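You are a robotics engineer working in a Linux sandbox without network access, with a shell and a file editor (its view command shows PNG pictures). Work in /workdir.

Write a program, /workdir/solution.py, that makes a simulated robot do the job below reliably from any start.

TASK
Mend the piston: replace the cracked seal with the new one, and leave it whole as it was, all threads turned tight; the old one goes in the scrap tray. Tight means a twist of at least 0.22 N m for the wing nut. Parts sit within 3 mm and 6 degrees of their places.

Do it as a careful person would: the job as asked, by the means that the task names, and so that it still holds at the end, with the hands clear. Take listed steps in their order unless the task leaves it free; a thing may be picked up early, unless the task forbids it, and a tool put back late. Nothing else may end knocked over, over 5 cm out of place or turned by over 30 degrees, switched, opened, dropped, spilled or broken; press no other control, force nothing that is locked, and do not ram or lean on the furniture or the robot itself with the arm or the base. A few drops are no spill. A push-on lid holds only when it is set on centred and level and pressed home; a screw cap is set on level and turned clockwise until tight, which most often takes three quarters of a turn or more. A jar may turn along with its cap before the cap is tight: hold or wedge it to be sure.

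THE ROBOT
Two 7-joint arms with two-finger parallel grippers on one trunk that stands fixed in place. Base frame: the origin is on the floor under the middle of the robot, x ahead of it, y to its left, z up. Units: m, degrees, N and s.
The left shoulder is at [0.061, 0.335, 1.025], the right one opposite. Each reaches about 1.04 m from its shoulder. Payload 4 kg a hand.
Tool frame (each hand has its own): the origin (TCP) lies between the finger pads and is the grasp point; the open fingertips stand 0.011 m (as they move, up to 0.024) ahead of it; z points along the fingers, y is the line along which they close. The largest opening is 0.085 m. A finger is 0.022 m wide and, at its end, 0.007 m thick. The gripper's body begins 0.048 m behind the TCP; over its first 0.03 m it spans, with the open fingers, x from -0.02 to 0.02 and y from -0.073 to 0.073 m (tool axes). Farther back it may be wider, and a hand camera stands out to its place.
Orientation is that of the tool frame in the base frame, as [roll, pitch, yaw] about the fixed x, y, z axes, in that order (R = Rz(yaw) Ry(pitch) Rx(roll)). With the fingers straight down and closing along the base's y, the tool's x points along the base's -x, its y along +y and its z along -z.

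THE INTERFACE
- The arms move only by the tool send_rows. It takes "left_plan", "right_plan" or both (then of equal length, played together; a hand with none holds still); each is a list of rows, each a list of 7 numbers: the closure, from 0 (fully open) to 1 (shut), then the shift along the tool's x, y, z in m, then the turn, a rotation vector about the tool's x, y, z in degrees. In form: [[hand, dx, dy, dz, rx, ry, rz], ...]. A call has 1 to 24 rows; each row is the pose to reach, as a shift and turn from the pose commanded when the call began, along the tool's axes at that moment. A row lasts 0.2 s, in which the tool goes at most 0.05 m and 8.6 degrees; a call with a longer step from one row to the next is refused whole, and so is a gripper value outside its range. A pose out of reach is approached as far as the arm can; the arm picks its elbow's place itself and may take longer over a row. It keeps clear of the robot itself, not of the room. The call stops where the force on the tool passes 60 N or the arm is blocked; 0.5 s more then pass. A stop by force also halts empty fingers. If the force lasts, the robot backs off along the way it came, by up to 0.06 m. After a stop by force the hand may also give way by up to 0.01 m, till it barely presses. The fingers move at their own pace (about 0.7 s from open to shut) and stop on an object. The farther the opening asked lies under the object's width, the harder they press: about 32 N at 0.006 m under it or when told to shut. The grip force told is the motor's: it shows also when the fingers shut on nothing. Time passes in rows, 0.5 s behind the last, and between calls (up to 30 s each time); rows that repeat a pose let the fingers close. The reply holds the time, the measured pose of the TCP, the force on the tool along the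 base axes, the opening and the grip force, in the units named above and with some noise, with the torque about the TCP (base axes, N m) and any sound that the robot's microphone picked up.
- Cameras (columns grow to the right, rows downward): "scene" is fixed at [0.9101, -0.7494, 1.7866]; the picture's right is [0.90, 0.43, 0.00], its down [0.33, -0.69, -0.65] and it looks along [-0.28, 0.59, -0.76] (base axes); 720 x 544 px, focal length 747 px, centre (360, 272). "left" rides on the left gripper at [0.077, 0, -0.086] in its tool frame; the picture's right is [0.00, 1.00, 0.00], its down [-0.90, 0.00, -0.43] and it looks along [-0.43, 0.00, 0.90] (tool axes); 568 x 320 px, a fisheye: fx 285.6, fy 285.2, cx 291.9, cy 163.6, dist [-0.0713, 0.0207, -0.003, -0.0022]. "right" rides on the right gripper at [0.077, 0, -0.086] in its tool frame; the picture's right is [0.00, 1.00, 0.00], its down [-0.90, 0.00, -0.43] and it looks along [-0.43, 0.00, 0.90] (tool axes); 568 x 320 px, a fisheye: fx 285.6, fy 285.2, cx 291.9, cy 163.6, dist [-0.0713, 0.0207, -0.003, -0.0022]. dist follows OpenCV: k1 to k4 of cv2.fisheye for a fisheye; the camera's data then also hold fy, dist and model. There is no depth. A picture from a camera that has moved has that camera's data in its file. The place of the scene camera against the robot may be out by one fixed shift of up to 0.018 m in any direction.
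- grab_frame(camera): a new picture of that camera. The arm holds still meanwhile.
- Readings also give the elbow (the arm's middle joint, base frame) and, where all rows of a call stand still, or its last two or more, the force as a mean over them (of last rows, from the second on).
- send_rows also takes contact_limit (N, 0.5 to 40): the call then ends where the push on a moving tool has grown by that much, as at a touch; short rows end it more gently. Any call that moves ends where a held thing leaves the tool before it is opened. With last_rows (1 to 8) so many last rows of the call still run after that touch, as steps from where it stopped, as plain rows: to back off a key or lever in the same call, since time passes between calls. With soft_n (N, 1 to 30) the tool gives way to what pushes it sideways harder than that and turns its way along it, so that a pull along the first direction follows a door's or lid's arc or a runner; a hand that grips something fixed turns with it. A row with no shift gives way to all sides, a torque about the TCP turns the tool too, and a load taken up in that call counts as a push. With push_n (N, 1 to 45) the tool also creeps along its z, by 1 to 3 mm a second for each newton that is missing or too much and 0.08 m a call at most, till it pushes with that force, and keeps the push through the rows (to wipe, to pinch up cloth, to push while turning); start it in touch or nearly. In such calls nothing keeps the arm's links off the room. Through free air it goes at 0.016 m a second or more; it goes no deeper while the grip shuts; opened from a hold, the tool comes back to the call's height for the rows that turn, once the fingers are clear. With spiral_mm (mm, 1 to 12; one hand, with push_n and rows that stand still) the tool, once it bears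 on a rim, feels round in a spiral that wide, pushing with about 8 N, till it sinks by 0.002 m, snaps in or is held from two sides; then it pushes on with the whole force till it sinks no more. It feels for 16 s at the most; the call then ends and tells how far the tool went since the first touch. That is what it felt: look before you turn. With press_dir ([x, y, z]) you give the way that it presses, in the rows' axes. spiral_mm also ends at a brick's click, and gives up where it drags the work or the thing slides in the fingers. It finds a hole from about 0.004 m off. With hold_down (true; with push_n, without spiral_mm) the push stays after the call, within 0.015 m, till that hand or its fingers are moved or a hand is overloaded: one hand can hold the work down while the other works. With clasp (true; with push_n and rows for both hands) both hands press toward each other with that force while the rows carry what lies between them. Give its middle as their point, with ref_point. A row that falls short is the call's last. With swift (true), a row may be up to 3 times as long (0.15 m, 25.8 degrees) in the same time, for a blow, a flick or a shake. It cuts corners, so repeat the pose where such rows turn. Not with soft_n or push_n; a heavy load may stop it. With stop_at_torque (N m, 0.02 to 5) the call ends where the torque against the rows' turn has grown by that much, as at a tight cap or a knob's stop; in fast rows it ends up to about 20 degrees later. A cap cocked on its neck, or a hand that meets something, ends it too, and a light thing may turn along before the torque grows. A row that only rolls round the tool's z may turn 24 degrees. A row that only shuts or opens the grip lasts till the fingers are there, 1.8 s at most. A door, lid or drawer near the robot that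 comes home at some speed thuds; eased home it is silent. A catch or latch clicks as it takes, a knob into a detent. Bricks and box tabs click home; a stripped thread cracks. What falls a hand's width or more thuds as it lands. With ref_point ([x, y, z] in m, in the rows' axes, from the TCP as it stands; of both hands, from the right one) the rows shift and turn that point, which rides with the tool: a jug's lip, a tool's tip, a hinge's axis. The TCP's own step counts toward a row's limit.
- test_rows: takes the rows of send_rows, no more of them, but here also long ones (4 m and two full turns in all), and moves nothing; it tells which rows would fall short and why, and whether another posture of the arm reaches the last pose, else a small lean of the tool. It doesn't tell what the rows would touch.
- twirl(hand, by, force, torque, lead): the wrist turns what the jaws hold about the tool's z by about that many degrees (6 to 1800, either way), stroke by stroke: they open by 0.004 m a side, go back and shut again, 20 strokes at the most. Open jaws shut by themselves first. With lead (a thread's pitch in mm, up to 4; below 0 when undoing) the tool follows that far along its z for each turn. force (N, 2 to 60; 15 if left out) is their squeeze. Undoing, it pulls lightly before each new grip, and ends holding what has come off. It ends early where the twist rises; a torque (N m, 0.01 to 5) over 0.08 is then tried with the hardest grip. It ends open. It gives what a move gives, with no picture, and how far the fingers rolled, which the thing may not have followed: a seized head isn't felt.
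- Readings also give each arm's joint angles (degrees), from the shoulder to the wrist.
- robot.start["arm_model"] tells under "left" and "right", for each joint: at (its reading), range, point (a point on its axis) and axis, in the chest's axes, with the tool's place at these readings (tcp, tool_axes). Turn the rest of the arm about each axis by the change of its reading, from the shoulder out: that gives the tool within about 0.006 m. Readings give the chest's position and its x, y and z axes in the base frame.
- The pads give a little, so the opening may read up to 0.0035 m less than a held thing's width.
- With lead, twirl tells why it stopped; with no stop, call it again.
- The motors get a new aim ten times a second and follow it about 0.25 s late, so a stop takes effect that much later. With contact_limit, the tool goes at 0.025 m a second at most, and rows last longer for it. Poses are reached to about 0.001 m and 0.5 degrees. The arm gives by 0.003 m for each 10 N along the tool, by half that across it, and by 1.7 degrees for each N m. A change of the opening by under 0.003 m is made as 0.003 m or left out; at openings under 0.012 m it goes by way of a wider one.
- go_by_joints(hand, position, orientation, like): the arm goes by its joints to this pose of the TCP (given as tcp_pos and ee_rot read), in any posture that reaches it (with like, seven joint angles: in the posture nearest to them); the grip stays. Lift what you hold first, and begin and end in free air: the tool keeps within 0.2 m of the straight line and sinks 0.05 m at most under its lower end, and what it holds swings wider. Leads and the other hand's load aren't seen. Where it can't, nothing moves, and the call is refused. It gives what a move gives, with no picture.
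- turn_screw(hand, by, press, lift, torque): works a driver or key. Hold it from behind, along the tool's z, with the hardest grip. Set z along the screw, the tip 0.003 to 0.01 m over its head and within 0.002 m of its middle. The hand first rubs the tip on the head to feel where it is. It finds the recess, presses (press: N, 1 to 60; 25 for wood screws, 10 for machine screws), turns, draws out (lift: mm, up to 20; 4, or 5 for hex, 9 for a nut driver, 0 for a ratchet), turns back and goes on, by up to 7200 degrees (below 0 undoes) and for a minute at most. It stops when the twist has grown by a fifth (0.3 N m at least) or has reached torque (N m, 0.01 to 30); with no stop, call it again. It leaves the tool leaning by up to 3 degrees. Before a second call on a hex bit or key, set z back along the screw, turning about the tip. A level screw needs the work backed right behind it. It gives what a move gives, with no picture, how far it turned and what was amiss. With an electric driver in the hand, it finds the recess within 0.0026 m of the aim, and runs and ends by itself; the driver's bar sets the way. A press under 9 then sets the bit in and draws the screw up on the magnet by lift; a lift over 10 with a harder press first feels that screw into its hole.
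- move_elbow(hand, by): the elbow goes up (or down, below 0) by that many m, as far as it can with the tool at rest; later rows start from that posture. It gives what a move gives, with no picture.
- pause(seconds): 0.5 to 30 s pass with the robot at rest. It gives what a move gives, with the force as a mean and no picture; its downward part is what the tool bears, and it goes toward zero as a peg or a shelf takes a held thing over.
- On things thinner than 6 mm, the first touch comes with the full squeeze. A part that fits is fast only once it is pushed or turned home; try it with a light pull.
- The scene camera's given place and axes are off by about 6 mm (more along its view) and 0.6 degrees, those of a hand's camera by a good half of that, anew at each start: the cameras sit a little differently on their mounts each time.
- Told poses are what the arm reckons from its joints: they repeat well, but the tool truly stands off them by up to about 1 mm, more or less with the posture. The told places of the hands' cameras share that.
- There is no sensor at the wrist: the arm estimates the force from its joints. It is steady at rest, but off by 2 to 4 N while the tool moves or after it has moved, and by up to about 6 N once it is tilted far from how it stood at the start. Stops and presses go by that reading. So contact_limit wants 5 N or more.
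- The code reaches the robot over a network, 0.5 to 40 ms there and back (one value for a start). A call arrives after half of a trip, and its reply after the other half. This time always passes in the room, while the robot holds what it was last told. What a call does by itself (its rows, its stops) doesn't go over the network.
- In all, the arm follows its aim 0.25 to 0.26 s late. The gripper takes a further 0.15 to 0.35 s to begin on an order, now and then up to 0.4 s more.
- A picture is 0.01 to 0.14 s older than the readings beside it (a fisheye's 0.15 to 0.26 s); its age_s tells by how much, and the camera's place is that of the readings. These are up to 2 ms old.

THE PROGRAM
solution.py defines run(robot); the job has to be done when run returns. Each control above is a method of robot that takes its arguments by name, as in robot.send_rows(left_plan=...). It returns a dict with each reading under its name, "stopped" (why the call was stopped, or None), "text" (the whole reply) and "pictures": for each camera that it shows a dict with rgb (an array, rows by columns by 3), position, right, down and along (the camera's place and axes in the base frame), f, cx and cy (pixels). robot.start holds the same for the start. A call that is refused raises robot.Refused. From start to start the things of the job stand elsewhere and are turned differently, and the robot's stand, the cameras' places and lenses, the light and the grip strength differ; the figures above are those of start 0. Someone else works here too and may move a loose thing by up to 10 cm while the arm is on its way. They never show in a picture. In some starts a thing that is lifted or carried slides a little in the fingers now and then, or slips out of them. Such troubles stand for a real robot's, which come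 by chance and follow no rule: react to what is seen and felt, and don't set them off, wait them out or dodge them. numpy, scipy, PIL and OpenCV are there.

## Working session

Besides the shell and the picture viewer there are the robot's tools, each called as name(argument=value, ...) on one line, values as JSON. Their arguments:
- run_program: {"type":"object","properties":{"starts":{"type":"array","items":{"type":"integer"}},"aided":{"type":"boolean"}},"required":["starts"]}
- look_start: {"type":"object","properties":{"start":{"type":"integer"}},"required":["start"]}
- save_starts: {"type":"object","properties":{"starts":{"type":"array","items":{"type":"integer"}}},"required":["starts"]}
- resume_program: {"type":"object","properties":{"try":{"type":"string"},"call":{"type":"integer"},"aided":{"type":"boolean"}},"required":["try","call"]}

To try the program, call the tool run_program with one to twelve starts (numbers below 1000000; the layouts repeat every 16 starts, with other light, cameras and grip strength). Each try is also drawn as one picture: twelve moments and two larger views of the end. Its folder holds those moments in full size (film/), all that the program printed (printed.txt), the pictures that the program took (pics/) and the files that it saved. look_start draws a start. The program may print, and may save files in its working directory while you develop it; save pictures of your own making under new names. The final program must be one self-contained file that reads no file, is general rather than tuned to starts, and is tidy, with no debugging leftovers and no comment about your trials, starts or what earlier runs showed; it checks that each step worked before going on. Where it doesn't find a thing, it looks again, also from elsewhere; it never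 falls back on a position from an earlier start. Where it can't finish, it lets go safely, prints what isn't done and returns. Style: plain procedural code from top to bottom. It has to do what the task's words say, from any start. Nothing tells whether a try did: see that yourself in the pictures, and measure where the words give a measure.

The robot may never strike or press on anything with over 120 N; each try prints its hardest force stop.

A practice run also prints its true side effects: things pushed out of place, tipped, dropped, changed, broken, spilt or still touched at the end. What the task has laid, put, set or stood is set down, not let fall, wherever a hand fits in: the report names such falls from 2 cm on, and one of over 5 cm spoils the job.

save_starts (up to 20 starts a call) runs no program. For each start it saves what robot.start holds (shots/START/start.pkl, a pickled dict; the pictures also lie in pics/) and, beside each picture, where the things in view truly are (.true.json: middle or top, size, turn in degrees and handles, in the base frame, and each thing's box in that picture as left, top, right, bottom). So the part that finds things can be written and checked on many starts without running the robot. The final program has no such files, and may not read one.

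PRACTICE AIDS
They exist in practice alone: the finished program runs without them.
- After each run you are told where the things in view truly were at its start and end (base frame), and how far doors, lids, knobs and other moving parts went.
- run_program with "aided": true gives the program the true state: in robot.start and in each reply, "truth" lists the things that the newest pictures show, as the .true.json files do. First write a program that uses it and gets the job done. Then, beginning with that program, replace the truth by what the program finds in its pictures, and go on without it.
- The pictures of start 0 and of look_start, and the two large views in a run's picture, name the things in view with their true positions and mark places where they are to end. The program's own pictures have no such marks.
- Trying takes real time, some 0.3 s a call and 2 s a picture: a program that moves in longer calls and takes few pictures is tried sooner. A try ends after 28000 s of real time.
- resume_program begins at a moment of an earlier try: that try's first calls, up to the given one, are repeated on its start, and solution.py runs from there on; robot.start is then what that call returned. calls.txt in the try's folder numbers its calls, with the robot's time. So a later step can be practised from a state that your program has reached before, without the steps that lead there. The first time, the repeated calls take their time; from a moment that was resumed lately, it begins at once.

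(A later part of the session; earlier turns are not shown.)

run_program(starts=[2013,2014,2015,2016,2017,2018,2019,2020,2021,2022,2023,2024])

```text
start 2013: the program ran to its end; ended at 627 s after 338 calls; force stops 0; side effects: none; picture: runs/035_start2013/film.png
truly, at the start (base frame, m): new seal middle [0.775, -0.186, 0.729], turned 59.0 degrees; backing plate middle [0.677, -0.075, 0.825], turned -43.0 degrees; spacer sleeve middle [0.677, -0.075, 0.835], turned -43.0 degrees; wing nut middle [0.677, -0.075, 0.852], turned -43.0 degrees; cracked seal middle [0.677, -0.075, 0.811], turned -43.0 degrees; scrap top [0.503, 0.047, 0.724], turned -43.0 degrees; scrap tray middle [0.503, 0.047, 0.731], turned -43.0 degrees; piston body middle [0.677, -0.075, 0.791], turned -43.0 degrees
truly, at the end (base frame, m): new seal middle [0.677, -0.075, 0.811], turned 53.0 degrees; backing plate middle [0.677, -0.076, 0.824], turned -49.0 degrees; spacer sleeve middle [0.677, -0.075, 0.835], turned -59.0 degrees; wing nut middle [0.677, -0.075, 0.852], turned -45.0 degrees; cracked seal middle [0.497, 0.049, 0.733], turned -11.0 degrees; scrap top [0.503, 0.047, 0.724], turned -43.0 degrees; piston body middle [0.677, -0.075, 0.791], turned -45.0 degrees
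Mishap: the spacer sleeve has slipped out of the fingers.
The piston has its new seal, and the cracked one lies in the scrap tray.

start 2014: the program ran to its end; ended at 609 s after 338 calls; force stops 0; side effects: none; picture: runs/035_start2014/film.png
truly, at the start (base frame, m): new seal middle [0.617, -0.004, 0.729], turned 28.0 degrees; backing plate middle [0.677, -0.075, 0.825], turned -43.0 degrees; spacer sleeve middle [0.677, -0.075, 0.835], turned -43.0 degrees; wing nut middle [0.677, -0.075, 0.852], turned -43.0 degrees; cracked seal middle [0.677, -0.075, 0.811], turned -43.0 degrees; scrap top [0.503, 0.047, 0.724], turned -43.0 degrees; scrap tray middle [0.503, 0.047, 0.731], turned -43.0 degrees; piston body middle [0.677, -0.075, 0.791], turned -43.0 degrees
truly, at the end (base frame, m): new seal middle [0.677, -0.076, 0.811], turned 23.0 degrees; backing plate middle [0.677, -0.076, 0.824], turned -49.0 degrees; spacer sleeve middle [0.677, -0.075, 0.835], turned -49.0 degrees; wing nut middle [0.677, -0.075, 0.852], turned -41.0 degrees; cracked seal middle [0.499, 0.047, 0.733], turned -28.0 degrees; scrap top [0.503, 0.047, 0.724], turned -43.0 degrees; piston body middle [0.677, -0.075, 0.791], turned -45.0 degrees
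Mishap: the wing nut has slipped out of the fingers.
The piston has its new seal, and the cracked one lies in the scrap tray.

start 2015: the program ran to its end; ended at 562 s after 292 calls; force stops 0; side effects: none; picture: runs/035_start2015/film.png
truly, at the start (base frame, m): new seal middle [0.762, -0.251, 0.729], turned -55.0 degrees; backing plate middle [0.677, -0.075, 0.825], turned -43.0 degrees; spacer sleeve middle [0.677, -0.075, 0.835], turned -43.0 degrees; wing nut middle [0.677, -0.075, 0.852], turned -43.0 degrees; cracked seal middle [0.677, -0.075, 0.811], turned -43.0 degrees; scrap top [0.503, 0.047, 0.724], turned -43.0 degrees; scrap tray middle [0.503, 0.047, 0.731], turned -43.0 degrees; piston leaflet middle [0.797, 0.11, 0.853], turned -47.0 degrees; piston body middle [0.677, -0.075, 0.791], turned -43.0 degrees
truly, at the end (base frame, m): new seal middle [0.677, -0.075, 0.811], turned -59.0 degrees; backing plate middle [0.676, -0.075, 0.824], turned -51.0 degrees; spacer sleeve middle [0.676, -0.075, 0.835], turned -51.0 degrees; wing nut middle [0.677, -0.075, 0.852], turned 137.0 degrees; cracked seal middle [0.502, 0.049, 0.733], turned -44.0 degrees; scrap top [0.503, 0.047, 0.724], turned -43.0 degrees; piston body middle [0.677, -0.075, 0.791], turned -45.0 degrees
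The piston has its new seal, and the cracked one lies in the scrap tray.

start 2016: the program ran to its end; ended at 546 s after 290 calls; force stops 0; side effects: none; picture: runs/035_start2016/film.png
truly, at the start (base frame, m): new seal middle [0.826, -0.158, 0.729], turned 62.0 degrees; backing plate middle [0.677, -0.075, 0.825], turned -43.0 degrees; spacer sleeve middle [0.677, -0.075, 0.835], turned -43.0 degrees; wing nut middle [0.677, -0.075, 0.852], turned -43.0 degrees; cracked seal middle [0.677, -0.075, 0.811], turned -43.0 degrees; scrap top [0.503, 0.047, 0.724], turned -43.0 degrees; scrap tray middle [0.503, 0.047, 0.731], turned -43.0 degrees; piston body middle [0.677, -0.075, 0.791], turned -43.0 degrees; piston leaflet middle [0.842, 0.122, 0.853], turned -42.0 degrees
truly, at the end (base frame, m): new seal middle [0.677, -0.075, 0.811], turned 56.0 degrees; backing plate middle [0.677, -0.076, 0.824], turned -65.0 degrees; spacer sleeve middle [0.677, -0.076, 0.835], turned -51.0 degrees; wing nut middle [0.677, -0.075, 0.852], turned -43.0 degrees; cracked seal middle [0.505, 0.046, 0.733], turned -11.0 degrees; scrap top [0.503, 0.047, 0.724], turned -43.0 degrees; piston body middle [0.677, -0.075, 0.791], turned -45.0 degrees
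The piston has its new seal, and the cracked one lies in the scrap tray.

start 2017: the program ran to its end; ended at 1211 s after 665 calls; force stops 0; side effects: none; picture: runs/035_start2017/film.png
truly, at the start (base frame, m): new seal middle [0.89, -0.235, 0.729], turned -134.0 degrees; backing plate middle [0.677, -0.075, 0.825], turned -43.0 degrees; spacer sleeve middle [0.677, -0.075, 0.835], turned -43.0 degrees; wing nut middle [0.677, -0.075, 0.852], turned -43.0 degrees; cracked seal middle [0.677, -0.075, 0.811], turned -43.0 degrees; scrap top [0.503, 0.047, 0.724], turned -43.0 degrees; scrap tray middle [0.503, 0.047, 0.731], turned -43.0 degrees; piston body middle [0.677, -0.075, 0.791], turned -43.0 degrees
truly, at the end (base frame, m): new seal middle [0.677, -0.075, 0.811], turned -146.0 degrees; backing plate middle [0.677, -0.076, 0.824], turned -132.0 degrees; spacer sleeve middle [0.677, -0.076, 0.835], turned -53.0 degrees; wing nut middle [0.677, -0.075, 0.852], turned -43.0 degrees; cracked seal middle [0.504, 0.048, 0.733], turned 3.0 degrees; scrap top [0.503, 0.047, 0.724], turned -43.0 degrees; piston body middle [0.677, -0.075, 0.791], turned -45.0 degrees
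Mishap: the wing nut has slipped out of the fingers.
Mishap: the wing nut has slipped out of the fingers.
Mishap: the new seal has slipped out of the fingers.
Mishap: the wing nut has slipped out of the fingers.
The piston has its new seal, and the cracked one lies in the scrap tray.

start 2018: the program ran to its end; ended at 641 s after 341 calls; force stops 0; side effects: none; picture: runs/035_start2018/film.png
truly, at the start (base frame, m): new seal middle [0.599, -0.112, 0.729], turned -37.0 degrees; backing plate middle [0.712, -0.11, 0.825], turned -43.0 degrees; spacer sleeve middle [0.712, -0.11, 0.835], turned -43.0 degrees; wing nut middle [0.712, -0.11, 0.852], turned -43.0 degrees; cracked seal middle [0.712, -0.11, 0.811], turned -43.0 degrees; scrap top [0.538, 0.011, 0.724], turned -43.0 degrees; piston body middle [0.712, -0.11, 0.791], turned -43.0 degrees; scrap tray middle [0.538, 0.011, 0.731], turned -43.0 degrees
truly, at the end (base frame, m): new seal middle [0.713, -0.11, 0.811], turned -44.0 degrees; backing plate middle [0.712, -0.111, 0.824], turned -68.0 degrees; spacer sleeve middle [0.712, -0.11, 0.835], turned -164.0 degrees; wing nut middle [0.712, -0.11, 0.852], turned -45.0 degrees; cracked seal middle [0.537, 0.013, 0.733], turned -13.0 degrees; scrap top [0.538, 0.011, 0.724], turned -43.0 degrees; piston body middle [0.712, -0.11, 0.791], turned -45.0 degrees; scrap tray middle [0.538, 0.011, 0.731], turned -43.0 degrees
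Mishap: the spacer sleeve has slipped out of the fingers.
The piston has its new seal, and the cracked one lies in the scrap tray.

start 2019: the program ran to its end; ended at 536 s after 286 calls; force stops 0; side effects: none; picture: runs/035_start2019/film.png
truly, at the start (base frame, m): new seal middle [0.575, -0.126, 0.729], turned -156.0 degrees; backing plate middle [0.677, -0.075, 0.825], turned -43.0 degrees; spacer sleeve middle [0.677, -0.075, 0.835], turned -43.0 degrees; wing nut middle [0.677, -0.075, 0.852], turned -43.0 degrees; cracked seal middle [0.677, -0.075, 0.811], turned -43.0 degrees; scrap top [0.503, 0.046, 0.724], turned -43.0 degrees; scrap tray middle [0.503, 0.046, 0.731], turned -43.0 degrees; piston leaflet middle [0.76, 0.103, 0.853], turned -45.0 degrees; piston body middle [0.677, -0.075, 0.791], turned -43.0 degrees
truly, at the end (base frame, m): new seal middle [0.677, -0.076, 0.811], turned -161.0 degrees; backing plate middle [0.676, -0.076, 0.824], turned -83.0 degrees; spacer sleeve middle [0.676, -0.076, 0.835], turned -53.0 degrees; wing nut middle [0.677, -0.075, 0.852], turned -42.0 degrees; cracked seal middle [0.5, 0.047, 0.733], turned -10.0 degrees; scrap top [0.503, 0.046, 0.724], turned -43.0 degrees; piston body middle [0.677, -0.075, 0.791], turned -45.0 degrees
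The piston has its new seal, and the cracked one lies in the scrap tray.

start 2020: the program ran to its end; ended at 830 s after 460 calls; force stops 0; side effects: none; picture: runs/035_start2020/film.png
truly, at the start (base frame, m): new seal middle [0.706, -0.218, 0.729], turned 72.0 degrees; backing plate middle [0.677, -0.075, 0.825], turned -43.0 degrees; spacer sleeve middle [0.677, -0.075, 0.835], turned -43.0 degrees; wing nut middle [0.677, -0.075, 0.852], turned -43.0 degrees; cracked seal middle [0.677, -0.075, 0.811], turned -43.0 degrees; scrap top [0.503, 0.047, 0.724], turned -43.0 degrees; piston body middle [0.677, -0.075, 0.791], turned -43.0 degrees; scrap tray middle [0.503, 0.047, 0.731], turned -43.0 degrees
truly, at the end (base frame, m): new seal middle [0.678, -0.075, 0.811], turned 67.0 degrees; backing plate middle [0.677, -0.075, 0.824], turned -67.0 degrees; spacer sleeve middle [0.676, -0.075, 0.835], turned -51.0 degrees; wing nut middle [0.677, -0.075, 0.852], turned 137.0 degrees; cracked seal middle [0.504, 0.049, 0.733], turned -27.0 degrees; scrap top [0.503, 0.047, 0.724], turned -43.0 degrees; piston body middle [0.677, -0.075, 0.791], turned -45.0 degrees
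Mishap: the wing nut has slipped out of the fingers.
Mishap: the wing nut has slipped out of the fingers.
The piston has its new seal, and the cracked one lies in the scrap tray.

start 2021: the program ran to its end; ended at 560 s after 282 calls; force stops 0; side effects: none; picture: runs/035_start2021/film.png
truly, at the start (base frame, m): new seal middle [0.886, -0.248, 0.729], turned -75.0 degrees; backing plate middle [0.712, -0.11, 0.825], turned -43.0 degrees; spacer sleeve middle [0.712, -0.11, 0.835], turned -43.0 degrees; wing nut middle [0.712, -0.11, 0.852], turned -43.0 degrees; cracked seal middle [0.712, -0.11, 0.811], turned -43.0 degrees; scrap top [0.538, 0.011, 0.724], turned -43.0 degrees; scrap tray middle [0.538, 0.011, 0.731], turned -43.0 degrees; piston leaflet middle [0.784, 0.063, 0.853], turned -36.0 degrees; piston body middle [0.712, -0.11, 0.791], turned -43.0 degrees
truly, at the end (base frame, m): new seal middle [0.712, -0.111, 0.811], turned -80.0 degrees; backing plate middle [0.712, -0.111, 0.824], turned -51.0 degrees; spacer sleeve middle [0.713, -0.11, 0.835], turned -51.0 degrees; wing nut middle [0.712, -0.11, 0.852], turned -44.0 degrees; cracked seal middle [0.538, 0.014, 0.733], turned -133.0 degrees; scrap top [0.538, 0.011, 0.724], turned -43.0 degrees; piston body middle [0.712, -0.11, 0.791], turned -45.0 degrees; scrap tray middle [0.538, 0.011, 0.731], turned -43.0 degrees
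The piston has its new seal, and the cracked one lies in the scrap tray.

start 2022: the program ran to its end; ended at 532 s after 279 calls; force stops 0; side effects: none; picture: runs/035_start2022/film.png
truly, at the start (base frame, m): new seal middle [0.624, -0.163, 0.729], turned -145.0 degrees; backing plate middle [0.677, -0.075, 0.825], turned -43.0 degrees; spacer sleeve middle [0.677, -0.075, 0.835], turned -43.0 degrees; wing nut middle [0.677, -0.075, 0.852], turned -43.0 degrees; cracked seal middle [0.677, -0.075, 0.811], turned -43.0 degrees; scrap top [0.503, 0.047, 0.724], turned -43.0 degrees; piston body middle [0.677, -0.075, 0.791], turned -43.0 degrees; scrap tray middle [0.503, 0.047, 0.731], turned -43.0 degrees
truly, at the end (base frame, m): new seal middle [0.677, -0.075, 0.811], turned -150.0 degrees; backing plate middle [0.677, -0.076, 0.824], turned -50.0 degrees; spacer sleeve middle [0.677, -0.075, 0.835], turned -50.0 degrees; wing nut middle [0.677, -0.075, 0.852], turned 140.0 degrees; cracked seal middle [0.501, 0.047, 0.733], turned -43.0 degrees; scrap top [0.503, 0.047, 0.724], turned -43.0 degrees; piston body middle [0.677, -0.075, 0.791], turned -45.0 degrees
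The piston has its new seal, and the cracked one lies in the scrap tray.

start 2023: the program ran to its end; ended at 682 s after 366 calls; force stops 0; side effects: none; picture: runs/035_start2023/film.png
truly, at the start (base frame, m): new seal middle [0.74, -0.23, 0.729], turned 65.0 degrees; backing plate middle [0.677, -0.075, 0.825], turned -43.0 degrees; spacer sleeve middle [0.677, -0.075, 0.835], turned -43.0 degrees; wing nut middle [0.677, -0.075, 0.852], turned -43.0 degrees; cracked seal middle [0.677, -0.075, 0.811], turned -43.0 degrees; scrap top [0.503, 0.047, 0.724], turned -43.0 degrees; scrap tray middle [0.503, 0.047, 0.731], turned -43.0 degrees; piston leaflet middle [0.796, 0.164, 0.853], turned -32.0 degrees; piston body middle [0.677, -0.075, 0.791], turned -43.0 degrees
truly, at the end (base frame, m): new seal middle [0.677, -0.074, 0.811], turned 60.0 degrees; backing plate middle [0.677, -0.075, 0.824], turned -64.0 degrees; spacer sleeve middle [0.677, -0.075, 0.835], turned -52.0 degrees; wing nut middle [0.677, -0.075, 0.852], turned -42.0 degrees; cracked seal middle [0.502, 0.049, 0.733], turned -27.0 degrees; scrap top [0.503, 0.047, 0.724], turned -43.0 degrees; piston body middle [0.677, -0.075, 0.791], turned -45.0 degrees
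The piston has its new seal, and the cracked one lies in the scrap tray.

start 2024: the program ran to its end; ended at 634 s after 347 calls; force stops 0; side effects: none; picture: runs/035_start2024/film.png
truly, at the start (base frame, m): new seal middle [0.842, -0.289, 0.729], turned -153.0 degrees; backing plate middle [0.677, -0.075, 0.825], turned -43.0 degrees; spacer sleeve middle [0.677, -0.075, 0.835], turned -43.0 degrees; wing nut middle [0.677, -0.075, 0.852], turned -43.0 degrees; cracked seal middle [0.677, -0.075, 0.811], turned -43.0 degrees; scrap top [0.503, 0.047, 0.724], turned -43.0 degrees; scrap tray middle [0.503, 0.047, 0.731], turned -43.0 degrees; piston body middle [0.677, -0.075, 0.791], turned -43.0 degrees
truly, at the end (base frame, m): new seal middle [0.677, -0.074, 0.811], turned -159.0 degrees; backing plate middle [0.676, -0.075, 0.824], turned -53.0 degrees; spacer sleeve middle [0.676, -0.075, 0.835], turned -53.0 degrees; wing nut middle [0.677, -0.075, 0.852], turned 138.0 degrees; cracked seal middle [0.503, 0.049, 0.733], turned -45.0 degrees; scrap top [0.503, 0.047, 0.724], turned -43.0 degrees; piston body middle [0.677, -0.075, 0.791], turned -45.0 degrees
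Mishap: the backing plate has slipped out of the fingers.
The piston has its new seal, and the cracked one lies in the scrap tray.
```

```bash
cd /workdir; cmp solution.py runs/035_start2024/solution.py && echo "same file as run 035"; cp solution.py dev/final_035.py; cd w; python3 - <<'E'
import glob,cv2,numpy as np
ims=[]
for s in range(2013,2025):
    fs=sorted(glob.glob(f'/workdir/runs/035_start{s}/pics/*_right.png'))
    a=cv2.imread(fs[-4])[95:255,212:372]; b=cv2.imread(fs[-1])[70:290,182:402]
    im=np.hstack([cv2.resize(a,(220,220),interpolation=cv2.INTER_CUBIC),b])
    cv2.putText(im,str(s),(4,18),0,0.6,(0,0,255),2); ims.append(im)
cv2.imwrite('ends035.png',np.vstack([np.hstack(ims[k:k+3]) for k in range(0,12,3)]))
E
grep -c slipped ../runs/035_start*/printed.txt
```

```text
same file as run 035
../runs/035_start2013/printed.txt:1
../runs/035_start2014/printed.txt:1
../runs/035_start2015/printed.txt:0
../runs/035_start2016/printed.txt:0
../runs/035_start2017/printed.txt:4
../runs/035_start2018/printed.txt:1
../runs/035_start2019/printed.txt:0
../runs/035_start2020/printed.txt:2
../runs/035_start2021/printed.txt:0
../runs/035_start2022/printed.txt:0
../runs/035_start2023/printed.txt:0
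../runs/035_start2024/printed.txt:1
```

View /workdir/w/ends035.png

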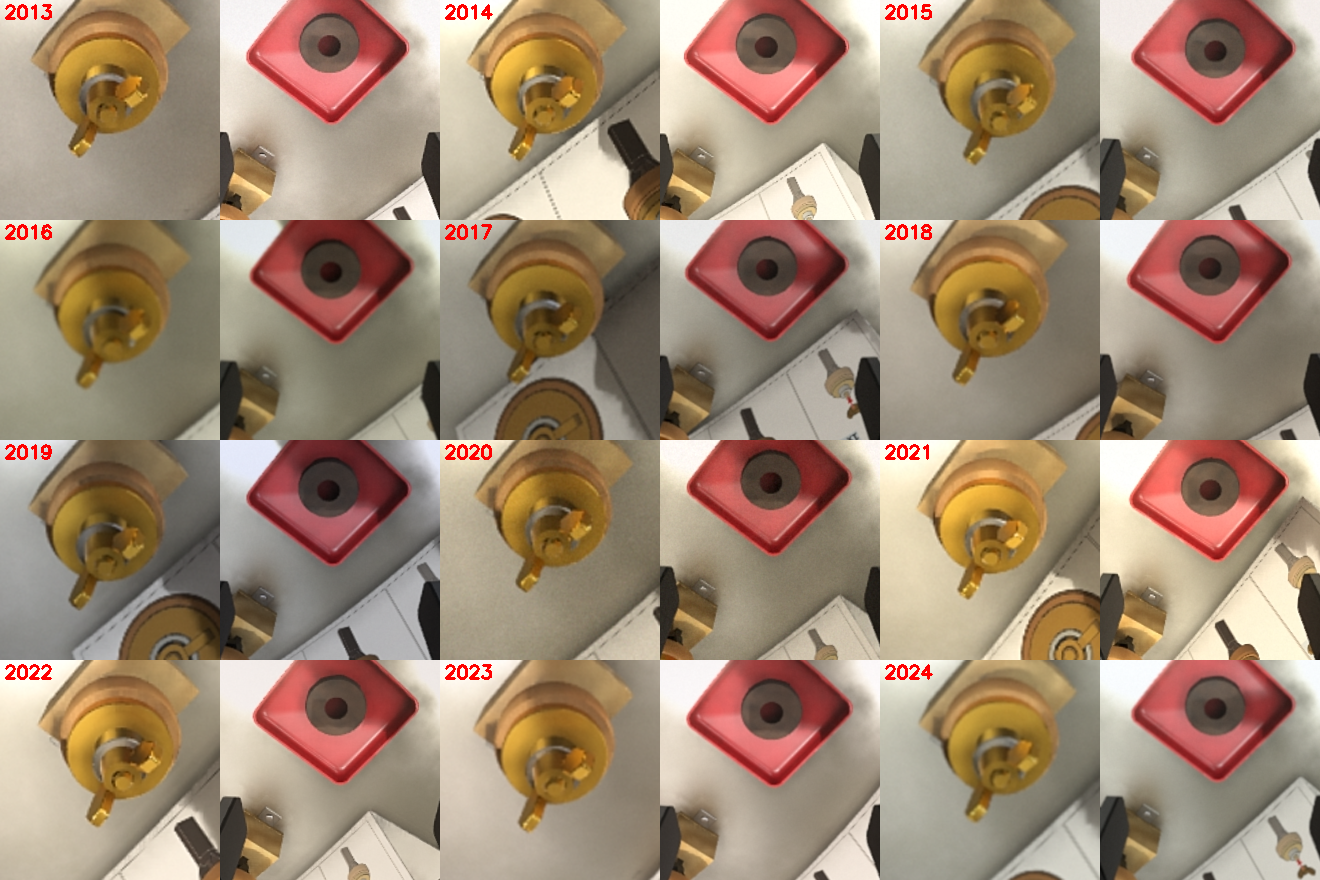

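View /workdir/runs/035_start2017/film.png

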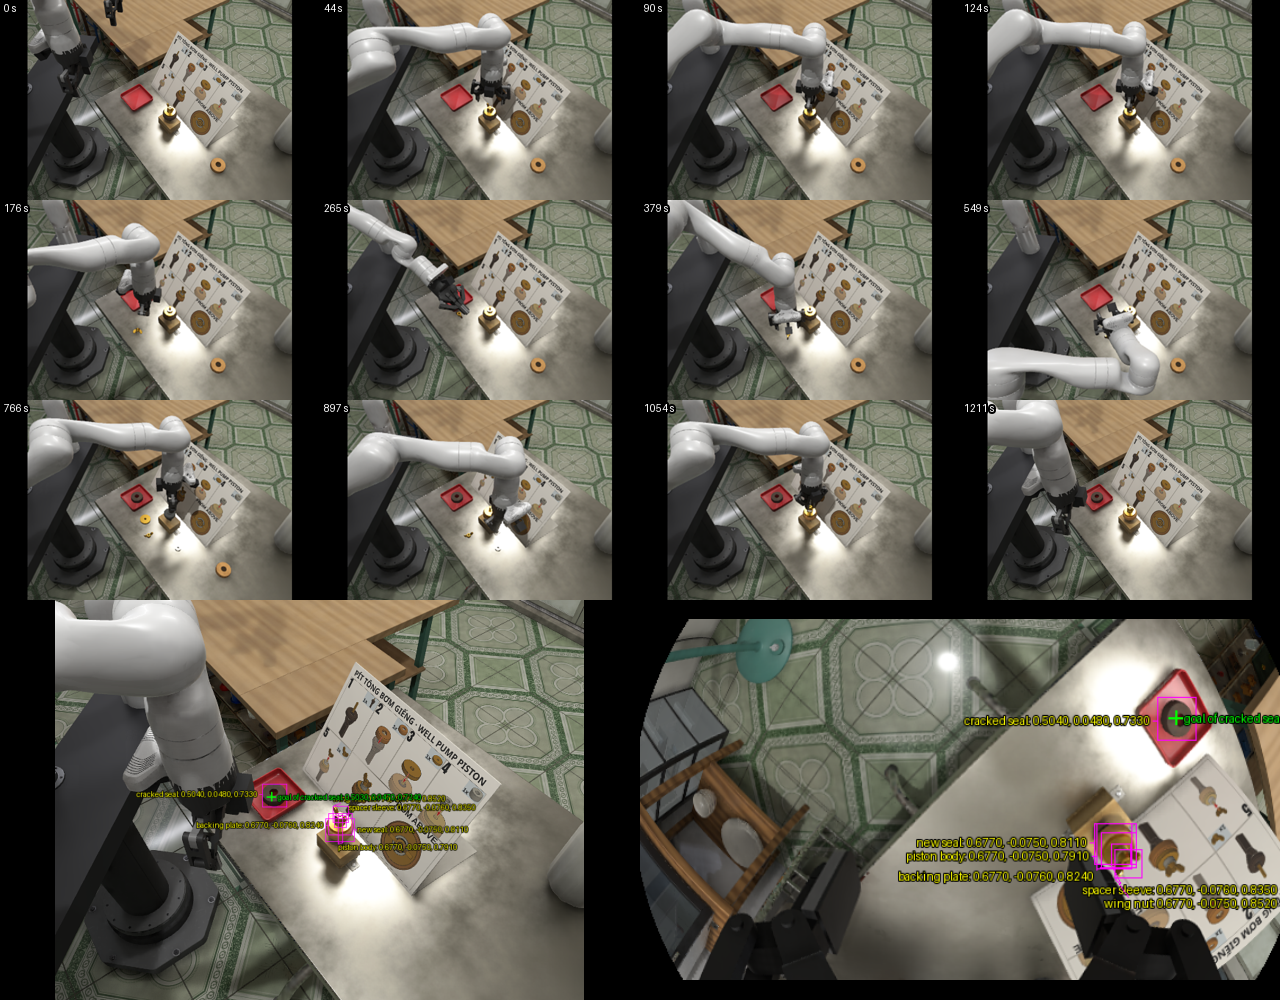

